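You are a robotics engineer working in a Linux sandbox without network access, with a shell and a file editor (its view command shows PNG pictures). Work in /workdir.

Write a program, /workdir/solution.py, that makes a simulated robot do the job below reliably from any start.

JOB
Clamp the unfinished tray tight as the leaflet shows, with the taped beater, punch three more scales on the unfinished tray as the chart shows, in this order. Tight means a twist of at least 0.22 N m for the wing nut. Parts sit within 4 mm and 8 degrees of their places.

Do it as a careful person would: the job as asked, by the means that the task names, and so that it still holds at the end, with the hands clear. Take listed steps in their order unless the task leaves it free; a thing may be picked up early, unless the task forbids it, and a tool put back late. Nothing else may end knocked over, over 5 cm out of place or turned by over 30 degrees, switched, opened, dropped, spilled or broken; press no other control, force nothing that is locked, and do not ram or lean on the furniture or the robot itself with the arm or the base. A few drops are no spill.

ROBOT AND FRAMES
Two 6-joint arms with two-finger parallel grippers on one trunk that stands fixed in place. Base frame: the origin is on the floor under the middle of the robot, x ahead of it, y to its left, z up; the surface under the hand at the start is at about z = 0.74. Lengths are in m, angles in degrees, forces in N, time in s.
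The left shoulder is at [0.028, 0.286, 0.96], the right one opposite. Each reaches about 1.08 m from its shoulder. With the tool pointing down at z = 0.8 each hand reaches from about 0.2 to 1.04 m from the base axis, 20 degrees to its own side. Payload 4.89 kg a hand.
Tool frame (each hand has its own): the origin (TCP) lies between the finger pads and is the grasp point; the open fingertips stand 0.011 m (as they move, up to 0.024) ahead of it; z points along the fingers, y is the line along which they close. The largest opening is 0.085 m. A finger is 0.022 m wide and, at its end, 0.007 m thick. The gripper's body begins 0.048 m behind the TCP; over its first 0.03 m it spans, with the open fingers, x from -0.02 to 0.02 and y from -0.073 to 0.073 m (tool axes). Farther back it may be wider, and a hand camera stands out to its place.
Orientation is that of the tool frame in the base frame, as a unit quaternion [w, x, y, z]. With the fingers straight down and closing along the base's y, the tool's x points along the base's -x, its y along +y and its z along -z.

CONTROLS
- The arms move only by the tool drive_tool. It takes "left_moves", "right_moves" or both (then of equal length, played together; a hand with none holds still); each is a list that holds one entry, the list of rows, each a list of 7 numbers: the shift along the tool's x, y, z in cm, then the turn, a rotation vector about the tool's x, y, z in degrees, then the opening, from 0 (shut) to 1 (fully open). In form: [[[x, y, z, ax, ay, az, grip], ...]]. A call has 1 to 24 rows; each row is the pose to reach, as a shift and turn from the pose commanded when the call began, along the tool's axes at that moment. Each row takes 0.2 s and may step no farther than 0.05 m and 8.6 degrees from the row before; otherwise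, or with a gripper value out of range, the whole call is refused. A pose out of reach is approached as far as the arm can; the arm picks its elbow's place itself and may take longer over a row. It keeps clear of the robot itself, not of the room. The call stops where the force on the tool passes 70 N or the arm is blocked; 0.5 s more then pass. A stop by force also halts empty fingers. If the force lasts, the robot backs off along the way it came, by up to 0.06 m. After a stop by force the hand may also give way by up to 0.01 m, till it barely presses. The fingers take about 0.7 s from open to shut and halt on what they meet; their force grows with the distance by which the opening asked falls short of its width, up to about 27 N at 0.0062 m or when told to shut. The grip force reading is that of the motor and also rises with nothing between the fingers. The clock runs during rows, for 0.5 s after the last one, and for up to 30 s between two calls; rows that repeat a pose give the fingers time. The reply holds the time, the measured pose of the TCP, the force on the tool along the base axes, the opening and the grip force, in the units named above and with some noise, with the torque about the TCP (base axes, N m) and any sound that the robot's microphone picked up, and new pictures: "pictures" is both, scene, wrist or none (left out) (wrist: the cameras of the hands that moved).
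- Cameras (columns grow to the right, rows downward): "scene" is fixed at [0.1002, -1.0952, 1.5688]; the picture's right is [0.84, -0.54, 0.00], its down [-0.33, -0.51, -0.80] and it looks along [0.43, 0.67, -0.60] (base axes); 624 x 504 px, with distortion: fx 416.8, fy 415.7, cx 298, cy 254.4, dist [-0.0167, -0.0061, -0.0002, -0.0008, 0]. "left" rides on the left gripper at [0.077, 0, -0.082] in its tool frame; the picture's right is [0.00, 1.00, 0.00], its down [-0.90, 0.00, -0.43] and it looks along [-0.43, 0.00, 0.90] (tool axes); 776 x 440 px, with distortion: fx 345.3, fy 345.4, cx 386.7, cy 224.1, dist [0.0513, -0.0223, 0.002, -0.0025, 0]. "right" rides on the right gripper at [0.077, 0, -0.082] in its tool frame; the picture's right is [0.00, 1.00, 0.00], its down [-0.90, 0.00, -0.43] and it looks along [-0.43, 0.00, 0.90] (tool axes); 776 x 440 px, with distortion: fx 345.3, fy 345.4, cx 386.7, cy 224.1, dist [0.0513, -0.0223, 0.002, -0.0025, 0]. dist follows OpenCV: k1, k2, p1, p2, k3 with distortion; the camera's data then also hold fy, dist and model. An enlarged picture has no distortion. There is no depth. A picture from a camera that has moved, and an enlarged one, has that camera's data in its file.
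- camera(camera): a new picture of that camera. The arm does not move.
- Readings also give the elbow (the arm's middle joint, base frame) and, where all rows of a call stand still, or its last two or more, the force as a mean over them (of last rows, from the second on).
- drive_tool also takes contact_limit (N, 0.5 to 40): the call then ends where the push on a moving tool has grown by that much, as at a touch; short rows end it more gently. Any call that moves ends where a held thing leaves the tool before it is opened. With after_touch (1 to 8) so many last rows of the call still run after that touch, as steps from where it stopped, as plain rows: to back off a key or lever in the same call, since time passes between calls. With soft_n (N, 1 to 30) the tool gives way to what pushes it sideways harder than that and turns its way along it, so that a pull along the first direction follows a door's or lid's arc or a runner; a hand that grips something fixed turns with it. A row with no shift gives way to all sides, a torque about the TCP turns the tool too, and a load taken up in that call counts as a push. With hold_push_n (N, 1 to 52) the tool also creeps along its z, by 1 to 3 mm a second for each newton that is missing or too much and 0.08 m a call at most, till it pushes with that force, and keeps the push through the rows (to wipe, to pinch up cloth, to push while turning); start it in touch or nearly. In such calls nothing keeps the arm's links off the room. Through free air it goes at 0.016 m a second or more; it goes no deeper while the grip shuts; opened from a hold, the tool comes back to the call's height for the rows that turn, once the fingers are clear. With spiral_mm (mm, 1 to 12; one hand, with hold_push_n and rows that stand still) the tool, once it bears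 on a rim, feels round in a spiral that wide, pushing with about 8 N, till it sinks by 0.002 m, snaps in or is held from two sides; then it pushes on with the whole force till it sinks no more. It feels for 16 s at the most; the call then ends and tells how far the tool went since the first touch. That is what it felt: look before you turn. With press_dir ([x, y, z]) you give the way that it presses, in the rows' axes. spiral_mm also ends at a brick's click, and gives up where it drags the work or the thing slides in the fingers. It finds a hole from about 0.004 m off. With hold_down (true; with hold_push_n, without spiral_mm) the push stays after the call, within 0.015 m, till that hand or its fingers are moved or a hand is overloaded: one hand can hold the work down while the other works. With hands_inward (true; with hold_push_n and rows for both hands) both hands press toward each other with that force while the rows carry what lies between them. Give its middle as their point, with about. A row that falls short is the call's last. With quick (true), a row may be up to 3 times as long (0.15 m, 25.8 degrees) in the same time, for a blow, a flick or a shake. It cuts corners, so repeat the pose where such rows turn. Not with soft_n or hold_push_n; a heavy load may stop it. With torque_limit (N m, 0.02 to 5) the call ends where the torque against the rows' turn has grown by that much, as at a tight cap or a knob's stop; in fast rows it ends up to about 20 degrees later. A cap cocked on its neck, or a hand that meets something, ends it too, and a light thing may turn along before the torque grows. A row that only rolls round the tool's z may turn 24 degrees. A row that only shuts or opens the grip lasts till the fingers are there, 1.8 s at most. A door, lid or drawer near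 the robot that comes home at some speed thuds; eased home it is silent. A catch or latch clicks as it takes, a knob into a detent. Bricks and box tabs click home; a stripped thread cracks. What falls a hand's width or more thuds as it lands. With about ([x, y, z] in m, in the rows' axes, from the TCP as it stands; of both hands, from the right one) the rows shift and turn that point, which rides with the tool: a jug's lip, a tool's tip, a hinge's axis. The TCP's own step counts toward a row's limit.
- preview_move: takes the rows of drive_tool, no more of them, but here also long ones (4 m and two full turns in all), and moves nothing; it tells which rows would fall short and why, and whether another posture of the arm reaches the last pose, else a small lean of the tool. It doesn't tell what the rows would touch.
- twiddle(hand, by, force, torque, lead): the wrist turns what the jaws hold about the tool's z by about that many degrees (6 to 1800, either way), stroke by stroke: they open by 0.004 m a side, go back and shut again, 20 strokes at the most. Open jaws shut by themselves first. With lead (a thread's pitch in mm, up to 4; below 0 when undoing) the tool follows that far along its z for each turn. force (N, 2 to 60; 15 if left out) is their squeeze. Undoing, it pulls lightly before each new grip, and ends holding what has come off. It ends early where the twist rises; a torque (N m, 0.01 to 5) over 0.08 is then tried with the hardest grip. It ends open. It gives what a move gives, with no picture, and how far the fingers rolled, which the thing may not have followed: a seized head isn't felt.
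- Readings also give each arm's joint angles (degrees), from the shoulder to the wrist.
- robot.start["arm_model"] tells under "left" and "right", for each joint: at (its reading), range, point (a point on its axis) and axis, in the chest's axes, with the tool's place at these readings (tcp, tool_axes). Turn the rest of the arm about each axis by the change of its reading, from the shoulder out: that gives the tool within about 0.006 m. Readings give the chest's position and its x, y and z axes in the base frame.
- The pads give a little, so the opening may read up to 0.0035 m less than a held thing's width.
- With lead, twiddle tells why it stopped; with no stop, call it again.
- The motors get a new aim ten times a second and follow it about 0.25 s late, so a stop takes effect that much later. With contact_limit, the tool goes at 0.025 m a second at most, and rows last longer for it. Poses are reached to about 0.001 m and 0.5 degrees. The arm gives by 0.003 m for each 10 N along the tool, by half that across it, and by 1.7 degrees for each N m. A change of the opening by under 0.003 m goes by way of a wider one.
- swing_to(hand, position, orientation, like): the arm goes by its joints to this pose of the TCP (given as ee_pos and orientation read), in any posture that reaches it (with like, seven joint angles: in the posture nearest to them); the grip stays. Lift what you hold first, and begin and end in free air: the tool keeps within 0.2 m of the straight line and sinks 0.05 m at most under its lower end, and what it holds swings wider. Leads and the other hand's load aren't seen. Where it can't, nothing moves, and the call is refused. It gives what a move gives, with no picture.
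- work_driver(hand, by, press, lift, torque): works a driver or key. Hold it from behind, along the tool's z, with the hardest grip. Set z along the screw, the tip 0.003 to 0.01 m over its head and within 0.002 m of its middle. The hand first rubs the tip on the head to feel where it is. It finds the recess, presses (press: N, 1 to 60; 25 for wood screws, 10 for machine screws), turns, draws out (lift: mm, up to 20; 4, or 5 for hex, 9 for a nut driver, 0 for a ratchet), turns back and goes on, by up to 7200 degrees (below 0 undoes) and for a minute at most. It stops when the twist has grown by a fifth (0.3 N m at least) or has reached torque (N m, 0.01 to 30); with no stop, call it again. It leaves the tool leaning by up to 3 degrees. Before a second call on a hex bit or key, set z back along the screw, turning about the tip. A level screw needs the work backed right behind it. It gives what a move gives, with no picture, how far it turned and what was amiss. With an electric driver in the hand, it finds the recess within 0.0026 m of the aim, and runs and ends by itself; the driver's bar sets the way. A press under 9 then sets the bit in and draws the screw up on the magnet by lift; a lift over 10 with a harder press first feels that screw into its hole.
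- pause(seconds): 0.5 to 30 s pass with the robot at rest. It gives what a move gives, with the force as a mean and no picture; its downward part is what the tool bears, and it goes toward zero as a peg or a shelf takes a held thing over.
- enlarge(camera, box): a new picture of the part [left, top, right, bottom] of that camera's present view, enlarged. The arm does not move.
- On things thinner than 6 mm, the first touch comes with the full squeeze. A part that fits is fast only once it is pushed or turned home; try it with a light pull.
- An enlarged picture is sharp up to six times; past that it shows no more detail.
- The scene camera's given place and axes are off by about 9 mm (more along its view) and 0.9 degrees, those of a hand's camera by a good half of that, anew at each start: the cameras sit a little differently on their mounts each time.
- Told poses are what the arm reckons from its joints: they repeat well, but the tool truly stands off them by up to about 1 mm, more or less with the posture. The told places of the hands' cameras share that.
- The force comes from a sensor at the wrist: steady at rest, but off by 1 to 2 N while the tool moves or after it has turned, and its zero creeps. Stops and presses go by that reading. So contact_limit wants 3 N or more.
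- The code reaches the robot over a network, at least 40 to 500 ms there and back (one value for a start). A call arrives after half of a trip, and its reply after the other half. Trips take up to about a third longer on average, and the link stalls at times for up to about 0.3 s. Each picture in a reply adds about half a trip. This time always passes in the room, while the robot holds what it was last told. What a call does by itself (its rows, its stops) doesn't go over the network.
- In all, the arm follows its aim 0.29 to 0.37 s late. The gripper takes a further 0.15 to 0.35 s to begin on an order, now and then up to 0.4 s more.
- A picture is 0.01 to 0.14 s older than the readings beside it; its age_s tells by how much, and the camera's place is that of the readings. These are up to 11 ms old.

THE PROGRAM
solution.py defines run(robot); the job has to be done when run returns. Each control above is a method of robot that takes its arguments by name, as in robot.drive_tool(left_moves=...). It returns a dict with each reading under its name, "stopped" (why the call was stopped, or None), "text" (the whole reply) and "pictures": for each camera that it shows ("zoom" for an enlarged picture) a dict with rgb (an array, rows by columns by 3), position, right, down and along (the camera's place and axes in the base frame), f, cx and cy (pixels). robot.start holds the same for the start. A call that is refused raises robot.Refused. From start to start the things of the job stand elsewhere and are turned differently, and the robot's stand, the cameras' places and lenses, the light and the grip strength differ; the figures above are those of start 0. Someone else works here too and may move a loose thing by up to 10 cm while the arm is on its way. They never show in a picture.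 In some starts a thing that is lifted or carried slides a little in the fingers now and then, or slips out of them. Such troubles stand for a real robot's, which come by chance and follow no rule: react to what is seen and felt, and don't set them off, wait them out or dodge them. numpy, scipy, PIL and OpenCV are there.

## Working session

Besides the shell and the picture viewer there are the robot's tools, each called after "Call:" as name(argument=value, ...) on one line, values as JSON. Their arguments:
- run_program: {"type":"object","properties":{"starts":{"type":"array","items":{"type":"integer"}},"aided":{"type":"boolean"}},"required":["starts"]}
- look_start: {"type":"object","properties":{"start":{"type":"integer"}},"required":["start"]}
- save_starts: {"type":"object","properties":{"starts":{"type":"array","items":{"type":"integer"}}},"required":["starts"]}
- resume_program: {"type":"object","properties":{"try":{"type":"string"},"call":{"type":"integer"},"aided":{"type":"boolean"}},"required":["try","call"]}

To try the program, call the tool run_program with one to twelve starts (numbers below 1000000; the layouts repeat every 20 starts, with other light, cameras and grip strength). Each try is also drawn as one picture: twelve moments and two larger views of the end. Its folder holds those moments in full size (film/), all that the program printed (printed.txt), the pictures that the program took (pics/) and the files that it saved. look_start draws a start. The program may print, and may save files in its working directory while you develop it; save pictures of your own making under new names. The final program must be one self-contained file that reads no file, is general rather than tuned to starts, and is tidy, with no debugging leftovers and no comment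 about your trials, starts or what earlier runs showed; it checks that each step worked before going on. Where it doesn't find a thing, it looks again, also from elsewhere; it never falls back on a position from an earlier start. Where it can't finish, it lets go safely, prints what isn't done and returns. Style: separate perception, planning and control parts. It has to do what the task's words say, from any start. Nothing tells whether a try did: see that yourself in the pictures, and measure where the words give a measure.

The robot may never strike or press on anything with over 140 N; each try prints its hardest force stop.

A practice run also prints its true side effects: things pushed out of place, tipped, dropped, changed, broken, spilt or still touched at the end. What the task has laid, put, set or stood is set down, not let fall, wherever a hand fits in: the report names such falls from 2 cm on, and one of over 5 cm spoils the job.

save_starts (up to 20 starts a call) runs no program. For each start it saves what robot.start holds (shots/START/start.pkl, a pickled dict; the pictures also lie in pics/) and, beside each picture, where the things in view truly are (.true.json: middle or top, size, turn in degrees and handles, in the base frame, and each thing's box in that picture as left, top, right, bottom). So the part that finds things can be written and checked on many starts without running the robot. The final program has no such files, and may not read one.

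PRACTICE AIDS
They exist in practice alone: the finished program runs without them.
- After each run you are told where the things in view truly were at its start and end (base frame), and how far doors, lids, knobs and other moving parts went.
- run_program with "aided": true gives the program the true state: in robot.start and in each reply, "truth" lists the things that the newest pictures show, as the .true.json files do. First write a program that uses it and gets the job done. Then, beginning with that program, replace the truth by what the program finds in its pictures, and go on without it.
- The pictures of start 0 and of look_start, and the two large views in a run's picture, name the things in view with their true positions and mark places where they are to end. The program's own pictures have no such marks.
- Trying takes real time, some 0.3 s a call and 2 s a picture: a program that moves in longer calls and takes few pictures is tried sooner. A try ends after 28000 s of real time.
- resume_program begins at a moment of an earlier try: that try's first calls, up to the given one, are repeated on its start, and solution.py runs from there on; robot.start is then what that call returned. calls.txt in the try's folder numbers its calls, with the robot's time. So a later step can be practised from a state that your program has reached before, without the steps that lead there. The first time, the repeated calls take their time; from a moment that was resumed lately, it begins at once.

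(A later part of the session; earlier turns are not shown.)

View /workdir/view/a.png

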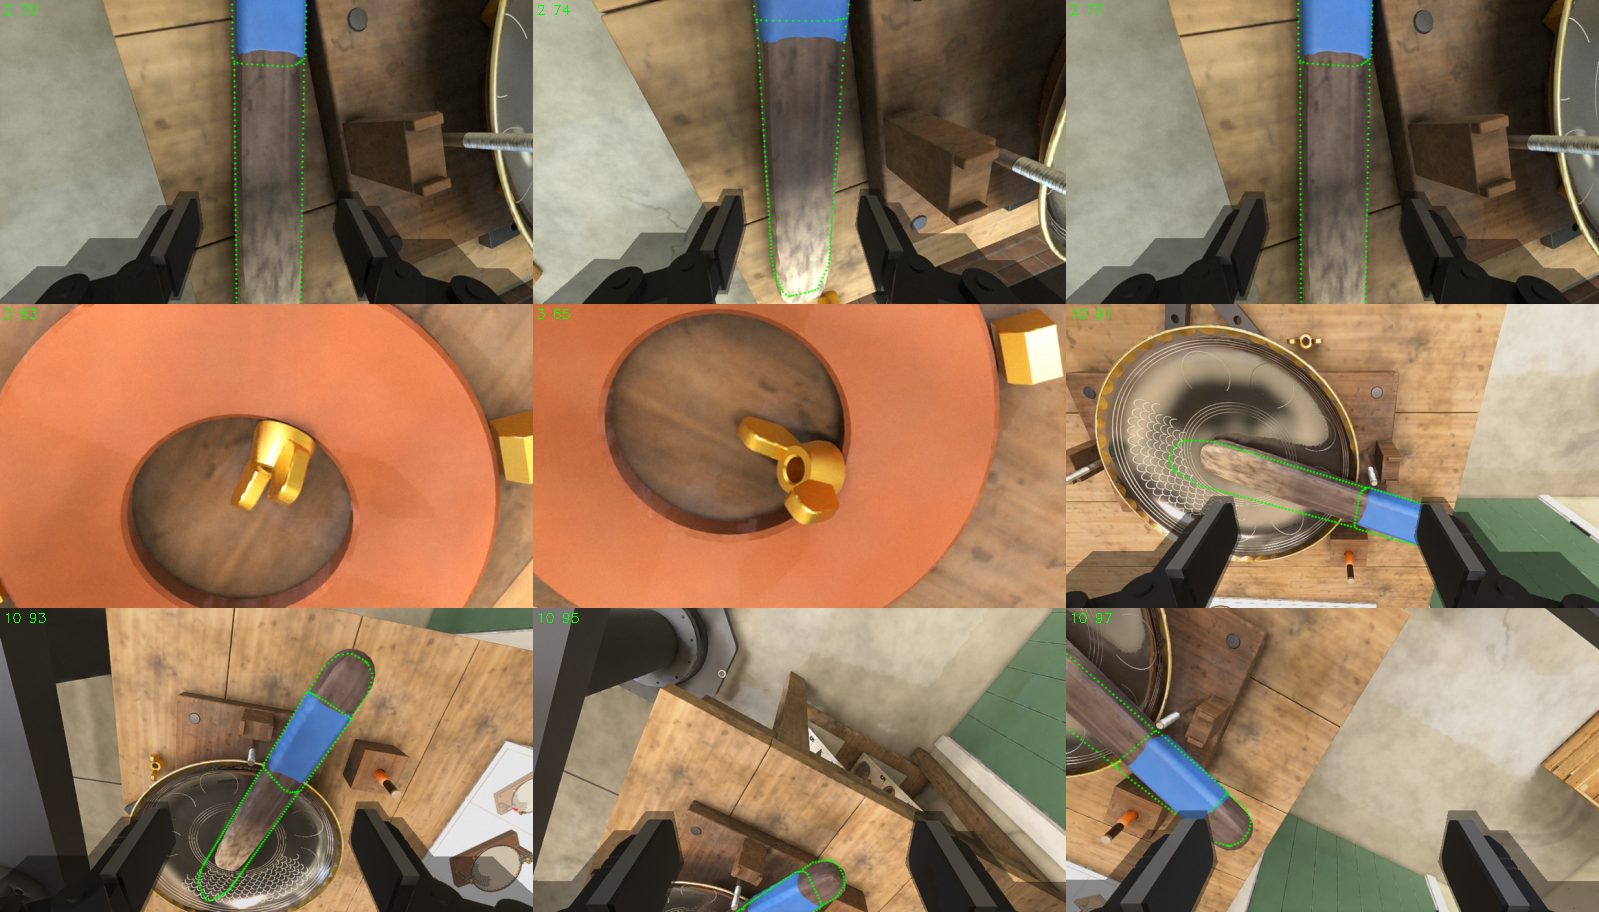

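```bash
cd /workdir; ls; wc -l src/*.py dev/*.py; cat build.sh
```

```text
build.sh
dev
pics
runs
shots
solution.py
src
start0
view
   109 src/a0_geometry.py
    70 src/a1_sizes.py
   200 src/b0_view.py
   129 src/b1_fit.py
    64 src/b2_shapes.py
   132 src/b3_find.py
   141 src/b4_bench.py
   106 src/b5_read.py
    45 src/b6_cuts.py
    88 src/c0_kin.py
   247 src/c2_plan.py
   108 src/d0_hand.py
   258 src/d1_skills.py
   148 src/d2_clamp.py
   188 src/d3_punch.py
    34 src/d9_job.py
    41 dev/base0.py
    71 dev/cal0.py
    51 dev/cal1.py
    56 dev/cal2.py
    69 dev/collect1.py
    71 dev/ctl0.py
     5 dev/e.py
     9 dev/ed.py
    27 dev/geo1.py
    30 dev/geo2.py
    31 dev/geo3.py
    56 dev/lib.py
    92 dev/log.py
    11 dev/m.py
    11 dev/mont.py
     7 dev/nuts.py
    53 dev/par0.py
    14 dev/pk.py
    10 dev/pm.py
    22 dev/pun0.py
    16 dev/t1.py
    13 dev/t10.py
    16 dev/t11.py
    41 dev/t2.py
    26 dev/t3.py
     7 dev/t4.py
    22 dev/t5.py
    19 dev/t6.py
     6 dev/t7.py
    30 dev/t8.py
    10 dev/t9.py
     6 dev/t_cal.py
    10 dev/th.py
    14 dev/truths.py
    23 dev/wd.py
    22 dev/x1.py
    21 dev/x2.py
  3106 total
#!/bin/bash
# build.sh [final | extra.py ...]
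cd /workdir
if [ "$1" = final ]; then cat src/*.py > solution.py; else cat src/*.py dev/log.py "$@" > solution.py; fi
python -c "import ast;ast.parse(open('/workdir/solution.py').read())"; python -m pyflakes solution.py 2>/dev/null | grep -v redefinition; wc -l solution.py
```

```bash
cd /workdir; cat src/a0_geometry.py src/a1_sizes.py src/b0_view.py
```

```text
"""Clamp the tray as the leaflet shows, then punch three scales as the chart shows.

The file has four parts: geometry and the sizes of the things, perception (pictures to poses),
planning (grasps and routes that keep clear of the room), and control (hands, skills, the job).
Lengths are in m and angles in degrees; a pose is a 4 x 4 matrix in the base frame.
"""
import contextlib
import copy
import functools
import itertools
from collections import namedtuple

import cv2
import numpy as np
from scipy.ndimage import map_coordinates, minimum_filter1d
from scipy.optimize import least_squares
from scipy.spatial.distance import cdist
from scipy.spatial.transform import Rotation

# ======================================================================================
# Geometry
# ======================================================================================

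X, Y, Z = np.eye(3)
DOWN = np.diag([-1.0, 1.0, -1.0, 1.0])


def unit(v):
    return v / np.maximum(np.linalg.norm(v, axis=-1, keepdims=True), 1e-12)


def wrap(angle, period=360.0):
    return (angle + period / 2) % period - period / 2


def heading(angle):
    """The level unit vector(s) at this angle from the x axis."""
    a = np.radians(angle)
    return np.stack([np.cos(a), np.sin(a), np.zeros_like(a)], -1)


def bearing(v):
    return float(np.degrees(np.arctan2(v[1], v[0])))


def shift(*offset):
    pose = np.eye(4)
    pose[:3, 3] = np.hstack(offset)
    return pose


def turn(axis, angle):
    pose = np.eye(4)
    pose[:3, :3] = cv2.Rodrigues(np.asarray(axis, float) * np.radians(angle))[0]
    return pose


def screw(motion):
    """The pose that six numbers stand for: a shift, and a rotation vector in radians."""
    return shift(motion[:3]) @ turn(motion[3:], np.degrees(1.0))


def inverse(pose):
    return np.linalg.inv(pose)


def moved(pose, points):
    return np.asarray(points, float) @ pose[:3, :3].T + pose[:3, 3]


def place_of(pose):
    return pose[:3, 3].copy()


def yaw_of(pose):
    return bearing(pose[:3, 0])


def tilt_of(pose):
    return float(np.degrees(np.arccos(np.clip(pose[2, 2], -1, 1))))


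def turn_of(pose):
    return Rotation.from_matrix(pose[:3, :3]).as_rotvec(degrees=True)


def apart(a, b):
    """Distance and angle between two poses."""
    return np.linalg.norm(a[:3, 3] - b[:3, 3]), np.linalg.norm(turn_of(inverse(a) @ b))


def is_near(a, b, distance, angle):
    gap, twist = apart(a, b)
    return gap <= distance and twist <= angle


def level_gap(a, b):
    return float(np.hypot(a[0] - b[0], a[1] - b[1]))


def raised(pose, height):
    return shift(0, 0, height) @ pose


def hand_pose(place, yaw=0.0, lean=0.0):
    """A tool pose with the fingers down, then leant so that they point toward the yaw."""
    return shift(place) @ turn(Z, yaw) @ turn(Y, -lean) @ DOWN


def box(x, y, z):
    """The corners of a box that spans the given ranges."""
    return np.array(list(itertools.product(x, y, z)), float)


def ring(radius, z, count=24):
    return radius * heading(np.arange(count) * 360.0 / count) + z * Z


# ---- The hand -------------------------------------------------------------------------

FULL_OPENING = 0.085
CAMERA = shift(0.077, 0, -0.082) @ turn(Z, 90) @ turn(X, -25.52)


def tip_reach(opening):
    """How far the fingertips stand ahead of the TCP."""
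    return np.sqrt(0.057 ** 2 - (opening / 2 - 0.006) ** 2) - 0.0327


def finger_solids(opening):
    """The corners of the pads, backings, knuckles and links in the tool's frame."""
    half, tip = opening / 2, tip_reach(opening)
    one = [box((-0.011, 0.011), (half, half + 0.008), (tip - 0.038, tip)),
           box((-0.008, 0.008), (half + 0.008, half + 0.016), (tip - 0.040, tip - 0.007)),
           box((-0.015, 0.015), (half + 0.006, half + 0.028), (tip - 0.052, tip - 0.035)),
           np.vstack([box((-0.020, 0.020), (half + 0.002, half + 0.031), (tip - 0.051,)),
                      box((-0.020, 0.020), (0.007, 0.063 + 0.22 * half), (-0.090, -0.075))])]
    return one + [corners * [1, -1, 1] for corners in one]


# ---- The things: each has its own frame, with the origin in the middle of its foot -----

TABLE = 0.740
BOARD_HALF, BOARD_TOP = (0.109, 0.217), 0.030
STUD_Y, STUD_TOP, HEEL_Y, HEEL_TOP = 0.179, 0.1207, 0.205, 0.087
BLOCK_HALF, BLOCK_TOP, HOLE_FLOOR = 0.032, 0.045, 0.008
PAD_OUTER, PAD_INNER, PAD_TOP = 0.0915, 0.041, 0.014
TRAY_RADIUS, TRAY_TOP = 0.161, 0.042
STRAP_HALF, STRAP_TOP = (0.033, 0.012), 0.012
NUT_SPAN, NUT_TOP = 0.046, 0.0265
BEATER_HALF, BEATER_TOP = (0.179, 0.0235), 0.030
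PUNCH_LENGTH, SLEEVE_RADIUS = 0.096, 0.0066

SCALE_RADIUS, FIELD_BEARING = 0.0064, 25.4
ROW_RADII = 0.0754 + 0.0078 * np.arange(8)
ROW_SLOTS = (36, 40, 43, 47, 51, 55, 59, 62)
FIELD_SPANS = ((-5, 5), (-6, 5), (-7, 6), (-8, 7), (-8, 7), (-10, 7), (-10, 8), (-11, 8))


def tray_height(radius):
    """The height of the tray's inner face over its foot."""
    return np.interp(radius, [0.105, 0.110, 0.115, 0.120, 0.125, 0.130, 0.1426, 0.148, 0.159],
                     [0.011, 0.0119, 0.0129, 0.0142, 0.0159, 0.0182, 0.0267, 0.0327, 0.042])


def on_tray(points):
    return np.c_[points[:, :2], tray_height(np.hypot(points[:, 0], points[:, 1]))]


def slot_pose(row, index):
    """A scale's place in the tray's frame, x toward the rim. The index falls clockwise."""
    angle = FIELD_BEARING + (index + row % 2 / 2) * 360.0 / ROW_SLOTS[row]
    return turn(Z, angle) @ shift(ROW_RADII[row], 0, tray_height(ROW_RADII[row]))


def scale_arc(slot, count=9, half_angle=75):
    return on_tray(moved(slot, SCALE_RADIUS * heading(np.linspace(-half_angle, half_angle, count))))


# ======================================================================================
# Perception
# ======================================================================================


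def blur(image, sigma):
    return cv2.GaussianBlur(image, (0, 0), sigma)


def sample(image, pixels):
    """The image's values at a 2-D array of pixel places; zero outside the picture."""
    pixels = np.clip(pixels, -100, 5000).astype(np.float32)
    return cv2.remap(image, pixels[..., 0], pixels[..., 1], cv2.INTER_LINEAR)


def fill_hull(image, pixels, value):
    corners = np.round(np.clip(pixels, -4000, 4000) * 16).astype(np.int32)
    cv2.fillConvexPoly(image, cv2.convexHull(corners), value, shift=4)


def ramp(value, start, end):
    return np.clip((value - start) / (end - start), 0, 1)


COLOURS = {
    "brass": lambda red, yellow: ramp(yellow, 0.10, 0.45) * ramp(red, 0.48, 0.36),
    "red": lambda red, yellow: ramp(red, 0.12, 0.28) * ramp(yellow, 0.65, 0.40),
    "orange": lambda red, yellow: ramp(red, 0.24, 0.42) * ramp(yellow, 0.20, 0.50),
    "steel": lambda red, yellow: ramp(red + yellow, -0.13, -0.35) * ramp(red + yellow, -1.1, -0.8),
    "dull": lambda red, yellow: ramp(red + yellow, -0.06, -0.20),
    "blue": lambda red, yellow: ramp(red + yellow, -0.68, -1.00),
    "wood": lambda red, yellow: ramp(np.hypot(red, 0.6 * yellow), 0.14, 0.09),
}


class View:
    """A hand camera's picture, and the place from which it was taken."""

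    def __init__(self, picture, tool_place, opening, mount=None, wood=None):
        self.rgb = np.asarray(picture["rgb"], np.float32)
        self.focal = np.array([picture["f"], picture.get("fy", picture["f"])])
        self.middle = np.array([picture["cx"], picture["cy"]])
        self.distortion = np.array(picture.get("dist", np.zeros(5)), float)
        axes = Rotation.from_matrix(np.c_[picture["right"], picture["down"], picture["along"]])
        self.tool = shift(tool_place)
        self.tool[:3, :3] = axes.as_matrix() @ CAMERA[:3, :3].T
        self.opening, self.wood = opening, wood
        self.maps = {}
        self.set_mount(mount)

    def set_mount(self, mount):
        """Take in how the camera sits (None while that is unknown) and mask the fingers."""
        self.pose = self.tool @ CAMERA @ (np.eye(4) if mount is None else mount)
        self.clear = np.ones(self.rgb.shape[:2], np.float32)
        self.hide(self.tool, finger_solids(self.opening), 0.006 if mount is None else 0.0007)

    def hide(self, pose, solids, margin):
        """Mask what these convex solids cover."""
        for corners in solids:
            grown = (corners[:, None] + box(*[(-margin, margin)] * 3)).reshape(-1, 3)
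            fill_hull(self.clear, self.project(moved(pose, grown)), 0)

    def depth(self, points):
        return (np.asarray(points) - self.pose[:3, 3]) @ self.pose[:3, 2]

    def project(self, points):
        local = (np.asarray(points, float) - self.pose[:3, 3]) @ self.pose[:3, :3]
        depth = np.maximum(local[..., 2], 0.004)
        x, y = local[..., 0] / depth, local[..., 1] / depth
        k1, k2, p1, p2 = self.distortion[:4]
        r2 = np.minimum(x * x + y * y, 2.0)
        gain = 1 + k1 * r2 + k2 * r2 * r2 + 2 * p1 * np.clip(y, -2, 2) + 2 * p2 * np.clip(x, -2, 2)
        return np.stack([x * gain + p2 * r2, y * gain + p1 * r2], -1) * self.focal + self.middle

    def rays(self, pixels):
        """The directions of these pixels, in the camera's axes."""
        flat = ((np.asarray(pixels, float) - self.middle) / self.focal).reshape(-1, 1, 2)
        flat = cv2.undistortPoints(flat, np.eye(3), self.distortion).reshape(-1, 2)
        return np.c_[flat, np.ones(len(flat))]

    def on_level(self, pixels, z):
        return meet_level(self.pose, self.rays(pixels), z)

    def shows(self, points):
        """The share of these points that is in the picture and not behind a finger."""
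        return float(sample(self.clear, self.project(np.atleast_2d(points))[None]).mean())

    def pixel_size(self, point):
        return max(float(self.depth(point)), 0.02) / self.focal[0]

    def tint(self):
        """Red over green and green over blue, as logarithms: colour without brightness."""
        level = np.log(blur(self.rgb, 0.9) + 4)
        return level[..., :2] - level[..., 1:]

    def colour(self, name):
        """How much each pixel is of the named colour, from 0 to 1, judged against the table's wood."""
        if name not in self.maps:
            red, yellow = (self.tint() - self.wood).astype(np.float32).transpose(2, 0, 1)
            self.maps[name] = COLOURS[name](red, yellow)
        return self.maps[name]


def meet_level(camera, rays, z):
    rays = rays @ camera[:3, :3].T
    return camera[:3, 3] + rays * ((z - camera[2, 3]) / np.minimum(rays[:, 2], -1e-3))[:, None]


class Grid:
    """A map of a level patch: rows go along y, columns along x."""

    def __init__(self, low, high, cell):
        self.low, self.cell = np.array(low[:2], float), cell
        self.xy = np.stack(np.meshgrid(np.arange(low[0], high[0], cell), np.arange(low[1], high[1], cell)), -1)

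    def points(self, z):
        return np.dstack([self.xy, np.broadcast_to(z, self.xy.shape[:2])])

    def places(self, cells, z):
        cells = np.atleast_2d(cells)
        return np.c_[self.low + cells * self.cell, np.full(len(cells), z)]

    def cells(self, points):
        return (np.asarray(points)[..., :2] - self.low) / self.cell


BENCH = (0.16, -1.04), (1.12, 0.40)


# ---- How the cameras sit on their mounts ----------------------------------------------


def table_grain(view, grid):
    """The picture laid onto the table top, its grain brought out, and where it can be trusted."""
    pixels = view.project(grid.points(TABLE))
    grey = np.log(sample(view.rgb.mean(2), pixels) + 10)
    grain = blur(grey, 1.0) - blur(grey, 6.0)
    grain /= np.sqrt(blur(grain * grain, 10.0)) + 0.005
    trusted = cv2.erode((sample(view.clear, pixels) > 0.99).astype(np.uint8), np.ones((31, 31)))
    return np.clip(128 + 35 * grain, 0, 255).astype(np.uint8), trusted


def match_grain(first, second):
    """Pairs of cells at which two pictures of the table show the same spot."""
    spots = cv2.goodFeaturesToTrack(first[0], 200, 0.001, 18, mask=first[1] & second[1], blockSize=11)
    if spots is None:
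        return np.zeros((0, 2, 2))
    found = cv2.calcOpticalFlowPyrLK(first[0], second[0], spots, None, winSize=(25, 25), maxLevel=3)[0]
    pairs = np.concatenate([spots, found], 1)
    pairs = pairs[np.linalg.norm(pairs[:, 0] - pairs[:, 1], axis=1) < 45]
    patches = [[cv2.getRectSubPix(image[0], (25, 25), (float(x), float(y)))
                for image, (x, y) in zip((first, second), pair)] for pair in pairs]
    likeness = np.array([cv2.matchTemplate(*two, cv2.TM_CCOEFF_NORMED)[0, 0] for two in patches])
    return pairs[likeness > 0.8]


def wood_tint(views):
    """The table's colour to one camera: the commonest of the warm colours that it sees."""
    tints = np.vstack([view.tint()[view.clear > 0][::7] for view in views])
    warmth = tints.sum(1)
    tints = tints[warmth > np.percentile(warmth, 93) - 0.2]
    counts, reds, yellows = np.histogram2d(*tints.T, bins=np.arange(-0.2, 1.2, 0.01))
    i, j = np.unravel_index(blur(counts, 2.0).argmax(), counts.shape)
    return np.array([reds[i], yellows[j]]) + 0.005


def calibrate(views_by_side):
    """Each camera's offset on its mount: the one with which all views agree on the table's grain."""
    sides = list(views_by_side)
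    views = [(sides.index(side), view) for side in sides for view in views_by_side[side]]
    grid = Grid(*BENCH, 0.0013)
    offsets = np.zeros(6 * len(sides))

    def gaps(offsets):
        mounts = [screw(six) for six in offsets.reshape(-1, 6)]
        cameras = [view.tool @ CAMERA @ mounts[k] for k, view in views]
        return np.vstack([meet_level(cameras[i], a, TABLE) - meet_level(cameras[j], b, TABLE)
                          for i, j, a, b in matches])[:, :2]

    def softened(offsets, scale):
        gap = gaps(offsets) / scale
        return (gap / np.sqrt(1 + (gap ** 2).sum(1, keepdims=True))).ravel()

    for scales in ((0.010, 0.003, 0.001), (0.002, 0.0005)):
        grains = [table_grain(view, grid) for _, view in views]
        matches = []
        for i, j in itertools.combinations(range(len(views)), 2):
            pairs = match_grain(grains[i], grains[j])
            if len(pairs) > 3:
                both = zip((views[i][1], views[j][1]), pairs.transpose(1, 0, 2))
                matches.append((i, j, *(v.rays(v.project(grid.places(cells, TABLE))) for v, cells in both)))
        for scale in scales:
            offsets = least_squares(softened, offsets, args=(scale,), x_scale=0.001, max_nfev=30).x
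        mounts = [screw(six) for six in offsets.reshape(-1, 6)]
        for k, view in views:
            view.set_mount(mounts[k])
    agreeing = int((np.linalg.norm(gaps(offsets), axis=1) < 0.001).sum())
    return dict(zip(sides, mounts)), agreeing
```

```bash
cd /workdir; cat src/b1_fit.py src/b2_shapes.py src/b3_find.py
```

```text
# ---- Fitting a shape's outline to pictures --------------------------------------------

LEVEL = np.array([0.02, 0.02, 0, 0, 0, 0.5])
BETWEEN_PADS = np.array([0.01, 0.001, 0.01, 0, 0.2, 0])
FREE = np.array([0.02, 0.02, 0.02, 0.3, 0.3, 0.5])


class Shape:
    """What a thing looks like: convex solids of a colour each, and curves ("edge" or bright "line").

    Of a shiny bar only the upper face shows its own colour; its sides mirror what it lies on.
    """

    def __init__(self, solids=(), curves=(), spacing=0.002, shiny_bar=False):
        self.solids, self.spacing, self.shiny_bar = solids, spacing, shiny_bar
        self.curves = {}
        for cue in {cue for _, cue in curves}:
            lines = [line for line, its_cue in curves if its_cue == cue]
            self.curves[cue] = (np.vstack(lines), unit(np.vstack([np.gradient(p, axis=0) for p in lines])))

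    def outline(self, pose, view, with_curves=True):
        """The outline as seen: a list of (cue, points in the thing's frame, normals in the picture)."""
        parts, hulls = [], []
        for corners, cue in self.solids:
            if self.shiny_bar:
                corners = corners[corners @ unit(pose[2, :3] ** 9) > (corners @ unit(pose[2, :3] ** 9)).mean()]
            pixels = view.project(moved(pose, corners))
            order = cv2.convexHull(pixels.astype(np.float32), returnPoints=False)[:, 0]
            loop = np.r_[order, order[0]]
            sides = np.diff(pixels[loop], axis=0)
            normals = unit(sides[:, ::-1] * [1, -1])
            lengths = np.r_[0, np.cumsum(np.linalg.norm(np.diff(corners[loop], axis=0), axis=1))]
            marks = np.arange(self.spacing / 2, lengths[-1], self.spacing)
            points = np.stack([np.interp(marks, lengths, axis) for axis in corners[loop].T], 1)
            parts.append((cue, points, normals[np.searchsorted(lengths, marks) - 1]))
            hulls.append((normals, (normals * pixels[order]).sum(1)))
        for cue, (points, tangents) in self.curves.items() if with_curves else ():
            along = view.project(moved(pose, points + 1e-4 * tangents)) - view.project(moved(pose, points))
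            parts.append((cue, points, unit(along[:, ::-1] * [1, -1])))
        seen = []
        for k, (cue, points, normals) in enumerate(parts):
            placed = moved(pose, points)
            pixels = view.project(placed)
            keep = (sample(view.clear, pixels[None])[0] > 0.99) & (view.depth(placed) > 0.02)
            for j, (planes, offsets) in enumerate(hulls):
                if j != k and k < len(hulls) and (j < k or parts[j][0] == cue):
                    keep &= (pixels @ planes.T - offsets).max(1) > 1.5
            if keep.any():
                seen.append((cue, points[keep], normals[keep]))
        return seen


def across(view, image, pixels, normals, offsets):
    """An image's values along the outline's normals, averaged over a short stretch of the outline."""
    places = pixels[:, None] + offsets[..., None] * normals[:, None]
    along = normals[:, None, ::-1] * [1.2, -1.2]
    values = sum(sample(image, places + k * along) for k in (-1, 0, 1)) / 3
    return values, sample(view.clear, places) > 0.99


def cue_strength(view, cue, pixels, normals, offsets, width):
    """How strongly the cue shows at each offset along each normal; width is its blur, in offsets."""
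    def smooth(rows, sigma):
        return cv2.GaussianBlur(rows, (int(3 * sigma) * 2 + 3, 1), sigma, borderType=cv2.BORDER_REPLICATE)

    values, clear = across(view, view.colour(cue) if cue in COLOURS else view.rgb, pixels, normals, offsets)
    if cue == "line":
        level = np.log(values.mean(2) + 25)
        strength = 12 * (smooth(level, width) - smooth(level, 2.2 * width))
    elif cue == "edge":
        level = np.log(smooth(values, width) + 30)
        slope = np.gradient(level - 0.6 * level.mean(2, keepdims=True), axis=1)
        strength = 12 * width * np.linalg.norm(slope, axis=2)
    else:
        strength = -3 * width * np.gradient(smooth(values, width), axis=1)
    strength = np.maximum(strength, 0) * (smooth(clear.astype(np.float32), 2 * width) > 0.98)
    return strength / (strength.max(1, keepdims=True) + 0.25)


def fit_once(shape, pose, views, reach, freedom, pivot, fine):
    """Move the pose so that its outline falls on what the pictures show within reach of it."""
    steps = np.linspace(-1.25, 1.25, 51)
    nudges = [pivot @ screw(1e-4 * row) @ inverse(pivot) @ pose for row in np.diag(freedom)]
    slopes, strengths = [], []
    for view in views:
        for cue, points, normals in shape.outline(pose, view, fine):
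            placed = moved(pose, points)
            pixels = view.project(placed)
            span = np.maximum(reach * view.focal[0] / view.depth(placed), 3.0)[:, None]
            width = max(1.0, 16 / span.mean())
            cue = "edge" if fine and cue in COLOURS else cue
            strengths.append(cue_strength(view, cue, pixels, normals, span * steps, width) ** 3)
            drift = [((view.project(moved(nudge, points)) - pixels) * normals).sum(1) for nudge in nudges]
            slopes.append(np.stack(drift, 1) / span * 1e4)
    if not slopes:
        return pose
    slopes, strengths, change = np.vstack(slopes), np.vstack(strengths), np.zeros(6)
    for window in np.geomspace(0.7, 0.15, 9):
        weights = strengths * np.exp(-0.5 * ((steps - (slopes @ change)[:, None]) / window) ** 2)
        aims = weights @ steps / (weights.sum(1) + 1e-9)
        weighted = slopes.T * weights.max(1)
        change = np.linalg.solve(weighted @ slopes + 4 * window ** 2 * np.eye(6), weighted @ aims)
    return pivot @ screw(change * freedom) @ inverse(pivot) @ pose


def fit(shape, pose, views, reaches, freedom=LEVEL, pivot=None):
    """Fit in passes of falling reach: by colour first, by sharp edges and curves at the end.

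    freedom gives how far the pose may be off along and about the pivot's axes.
    """
    for reach in reaches:
        about = shift(place_of(pose)) if pivot is None else pivot
        pose = fit_once(shape, pose, views, reach, freedom, about, fine=reach < 0.0026)
    return pose


def likeness(shape, pose, views):
    """How much of the shape's outline shows as a border of its colour, from 0 to 1."""
    borders = [np.zeros(12)]
    for view in views:
        step = max(0.0015 / view.pixel_size(place_of(pose)), 1.6)
        for cue, points, normals in shape.outline(pose, view, with_curves=False):
            if cue in COLOURS:
                pixels = view.project(moved(pose, points))
                values, clear = across(view, view.colour(cue), pixels, normals, np.array([[-step, step]]))
                borders.append((values[:, 0] - values[:, 1])[clear.all(1)])
    return float(np.concatenate(borders).mean())


# ---- What the things look like --------------------------------------------------------


def lathe(*profile, count=24):
    return np.vstack([ring(radius, z, count) for radius, z in profile])


def nut_wing(side):
    edge = [(7, 15), (10, 5.3), (18.8, 8.5), (20.5, 10.8), (23, 22), (22, 25), (19.9, 26.5), (13.9, 26.5),
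            (11.6, 25)]
    return np.array([(side * x, y, z) for x, z in edge for y in (-2.8, 2.8)]) / 1000


def beater_length(*sections):
    """A length of the beater, from its cross-sections (x, half width, half height)."""
    corners = [(1, 0.62), (0.78, 1)]
    return np.array([(x, sy * a * half_y, BEATER_TOP / 2 + sz * b * half_z) for x, half_y, half_z in sections
                     for a, b in corners for sy in (-1, 1) for sz in (-1, 1)])


STOPS = [moved(turn(Z, angle), box((0.094, 0.110), (-0.008, 0.008), (BOARD_TOP, BOARD_TOP + 0.016)))
         for angle in (45, 135, 225, 315)]
BOLTS = [place + lathe((0.0075, 0), (0.007, 0.001))
         for place in box((-0.0853, 0.0853), (-0.1908, 0.1908), (BOARD_TOP,))]
TAPE = beater_length((-0.132, 0.0238, 0.0153), (-0.040, 0.0238, 0.0153))
RINGS = [on_tray(ring(radius, 0, 60)) for radius in (0.066, 0.070, 0.074, 0.078, 0.1426, 0.1452, 0.1478)]
FIELD = [scale_arc(slot_pose(row, index), 7)
         for row, (first, last) in enumerate(FIELD_SPANS) for index in range(first, last + 1)]

SHAPES = {
    "board": Shape([(stop, "brass") for stop in STOPS] + [(bolt, "steel") for bolt in BOLTS]),
    "stud": Shape([(lathe((0.004, -0.034), (0.004, -0.0008), (0.0032, 0)), "steel")], spacing=0.0007),
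    "hole": Shape(curves=[(ring(0.0077, BLOCK_TOP, 48), "edge")]),
    "pad": Shape([(lathe((PAD_OUTER, 0), (PAD_OUTER, 0.0125), (0.090, PAD_TOP), count=72), "red")],
                 [(ring(PAD_INNER, PAD_TOP, 48), "edge")], spacing=0.005),
    "tray": Shape([(lathe((TRAY_RADIUS, 0.0405), (0.1595, TRAY_TOP), count=120), "brass")], spacing=0.006),
    "rings": Shape(curves=[(line, "line") for line in RINGS]),
    "chasing": Shape(curves=[(line, "line") for line in RINGS + FIELD]),
    "strap": Shape([(box(*[(-half, half) for half in STRAP_HALF], (0, STRAP_TOP)), "steel")],
                   [(ring(0.005, STRAP_TOP, 32), "edge")], shiny_bar=True),
    "nut": Shape([(lathe((0.0105, 0), (0.0105, 0.0015), (0.0077, 0.0152)), "brass"),
                  (nut_wing(1), "brass"), (nut_wing(-1), "brass")], spacing=0.0012),
    "tape": Shape([(TAPE, "blue")]),
    "beater": Shape([(TAPE, "blue"),
                     (beater_length((-0.179, 0.008, 0.007), (-0.173, 0.017, 0.012), (-0.158, 0.0225, 0.0145),
                                    (0.145, 0.0235, 0.015), (0.171, 0.017, 0.012), (0.179, 0.008, 0.007)),
                      "dull")], spacing=0.004),
    "punch": Shape([(lathe((SLEEVE_RADIUS, 0.025), (SLEEVE_RADIUS, 0.064)), "orange"),
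                    (lathe((0.0052, 0.064), (0.0052, 0.091), (0.006, PUNCH_LENGTH)), "edge")], spacing=0.001),
    "standing punch": Shape([(lathe((SLEEVE_RADIUS, 0.037), (SLEEVE_RADIUS, 0.060)), "orange")],
                            spacing=0.001),
}

UPRIGHT = np.eye(4)
RESTS = {
    "strap": [UPRIGHT, shift(0, STRAP_TOP / 2, STRAP_HALF[1]) @ turn(X, 90)],
    "nut": [UPRIGHT, shift(0, 0.012, 0.0105) @ turn(X, 108)],
    "beater": [UPRIGHT, shift(0, BEATER_TOP / 2, BEATER_HALF[1]) @ turn(X, 90)],
    "punch": [shift(0, 0, SLEEVE_RADIUS) @ turn(Y, 90)],
    "standing punch": [shift(0, 0, HOLE_FLOOR)],
}
ROUND = ("pad", "tray", "standing punch")


# ---- Finding things -------------------------------------------------------------------

NO_SPIN = np.array([1, 1, 1, 1, 1, 0])


def colour_map(views, colour, points):
    """The mean of a colour at the grid's points, over the views that show each."""
    total, count = 0.0, 0.0
    for view in views:
        pixels = view.project(points)
        clear = sample(view.clear, pixels)
        total, count = total + clear * sample(view.colour(colour), pixels), count + clear
    return total / np.maximum(count, 1)


def outline_kernel(solids, cell):
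    """A filter that answers to colour just inside the solids' outline from above, and none outside."""
    half = int(max(np.abs(corners[:, :2]).max() for corners in solids) / cell) + 6
    body = np.zeros((2 * half + 1,) * 2, np.float32)
    for corners in solids:
        fill_hull(body, corners[:, :2] / cell + half, 1)
    disc = cv2.getStructuringElement(cv2.MORPH_ELLIPSE, (7, 7))
    inner, outer = body - cv2.erode(body, disc), cv2.dilate(body, disc) - body
    return inner / inner.sum() - outer / outer.sum()


def guesses(kind, views, region, ground, vacant):
    """Rough poses, each way that the thing can lie, at which its main colour has the right outline."""
    grid, shape = Grid(*region, 0.002), SHAPES[kind]
    colour, heights = shape.solids[0][1], ground(grid.xy)
    for rest in RESTS.get(kind, [UPRIGHT]):
        solids = [moved(rest, corners) for corners, cue in shape.solids if cue == colour]
        middle = np.vstack(solids).mean(0)
        evidence = colour_map(views, colour, grid.points(heights + middle[2]))
        size = np.linalg.norm(np.vstack(solids) - middle, axis=1).max()
        yaws = [0] if kind in ROUND else np.arange(0, 180, 0.35 / size)
        answers = np.array([cv2.filter2D(evidence, -1, outline_kernel(
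            [moved(turn(Z, yaw), corners - middle) for corners in solids], grid.cell),
            borderType=cv2.BORDER_CONSTANT) for yaw in yaws])
        peaks = answers.max(0)
        peaks[peaks > 0.06] *= vacant(grid.points(heights + middle[2])[peaks > 0.06])
        enough = max(0.061, 0.4 * peaks.max())
        for _ in range(8):
            _, peak, _, (column, row) = cv2.minMaxLoc(peaks)
            if peak < enough:
                break
            cv2.circle(peaks, (column, row), 14, 0, -1)
            yaw = yaws[answers[:, row, column].argmax()]
            place = shift(grid.xy[row, column], heights[row, column])
            yield [place @ turn(Z, yaw + extra) @ shift(-middle[:2], 0) @ rest
                   for extra in ([0] if kind in ROUND else range(0, 360, 45))]


def best_views(views, kind, pose, count=6):
    """The views that show the most of a thing, the most steeply."""
    points = moved(pose, np.vstack([corners for corners, _ in SHAPES[kind].solids]))
    merits = [view.shows(points) * unit(place_of(view.pose) - place_of(pose))[2] for view in views]
    return [views[k] for k in np.argsort(merits)[::-1][:count] if merits[k] >= 0.5 * max(merits)]


def flat_ground(xy):
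    return np.full(xy.shape[:-1], TABLE)


def find(kind, views, region=BENCH, ground=flat_ground, vacant=lambda points: True):
    """All places where such a thing may rest level on the ground: (likeness, pose), the best first."""
    shape, found = SHAPES[kind], []
    for poses in guesses(kind, views, region, ground, vacant):
        chosen = best_views(views, kind, poses[0])
        fitted = [fit(shape, pose, chosen[:3], (0.012, 0.006, 0.003)) for pose in poses]
        found += [(likeness(shape, pose, chosen), pose) for pose in fitted]
    kept = []
    for score, pose in sorted(found, key=lambda entry: -entry[0]):
        if all(level_gap(middle_of(kind, pose), middle_of(kind, other)) > 0.024 for _, other in kept):
            kept.append((score, pose))
    return kept


def middle_of(kind, pose):
    corners = np.vstack([corners for corners, _ in SHAPES[kind].solids])
    return moved(pose, (corners.min(0) + corners.max(0)) / 2)


def line_map(view, point):
    """Thin bright lines, such as the chased ones near this point, from 0 to 1."""
    width = max(0.0005 / view.pixel_size(point), 0.8)
    level = np.log(view.rgb.mean(2) + 25)
    return np.clip(25 * (blur(level, width) - blur(level, 2.2 * width)), 0, 1) * view.clear


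def field_scores(pose, views, turns):
    """How well the field of scales lies on bright lines, with the tray turned by each of these angles."""
    points = np.array([moved(pose @ turn(Z, angle), np.vstack(FIELD)) for angle in turns])
    hits, seen = 0.0, 30.0
    for view in views:
        pixels = view.project(points)
        hits = hits + sample(line_map(view, place_of(pose)), pixels).sum(1)
        seen = seen + sample(view.clear, pixels).sum(1)
    return hits / seen


def settle_tray(pose, views, freedom=LEVEL):
    """From a pose that is nearly right: how clearly the field of scales fits, and the pose where it does."""
    pose = fit(SHAPES["chasing"], pose, views, (0.0015, 0.001), freedom)
    score, *beside = field_scores(pose, views, (0, -3, -2, 2, 3))
    return float((score - np.mean(beside)) / (np.mean(beside) + 0.15)), pose


def fit_tray(pose, views, freedom=LEVEL, turn_range=180):
    """The same from a rough pose: by the rim first, then by the rings, then by the field."""
    pose = fit(SHAPES["tray"], pose, views, (0.012, 0.006, 0.004, 0.003), freedom * NO_SPIN)
    pose = fit(SHAPES["rings"], pose, views, (0.0015,), LEVEL * NO_SPIN)
    turns = np.arange(-turn_range, turn_range, 0.5)
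    return settle_tray(pose @ turn(Z, turns[field_scores(pose, views, turns).argmax()]), views, freedom)


def map_table(views, grid):
    """Where the table top is, and where something that is not wood hides it in every view."""
    wood, seen = np.zeros((2, *grid.xy.shape[:2]), bool)
    for view in views:
        pixels = view.project(grid.points(TABLE))
        clear = sample(view.clear, pixels) > 0.99
        wood |= clear & (sample(blur(view.colour("wood"), 1.5), pixels) > 0.6)
        seen |= clear
    mostly = blur(colour_map(views, "wood", grid.points(TABLE)), 1.0) > 0.7
    mostly = cv2.morphologyEx(mostly.astype(np.uint8), cv2.MORPH_OPEN, np.ones((5, 5)))
    top = np.zeros(wood.shape, np.uint8)
    fill_hull(top, max(cv2.findContours(mostly, cv2.RETR_EXTERNAL, cv2.CHAIN_APPROX_SIMPLE)[0],
                       key=cv2.contourArea)[:, 0], 1)
    return top > 0, seen & ~wood
```

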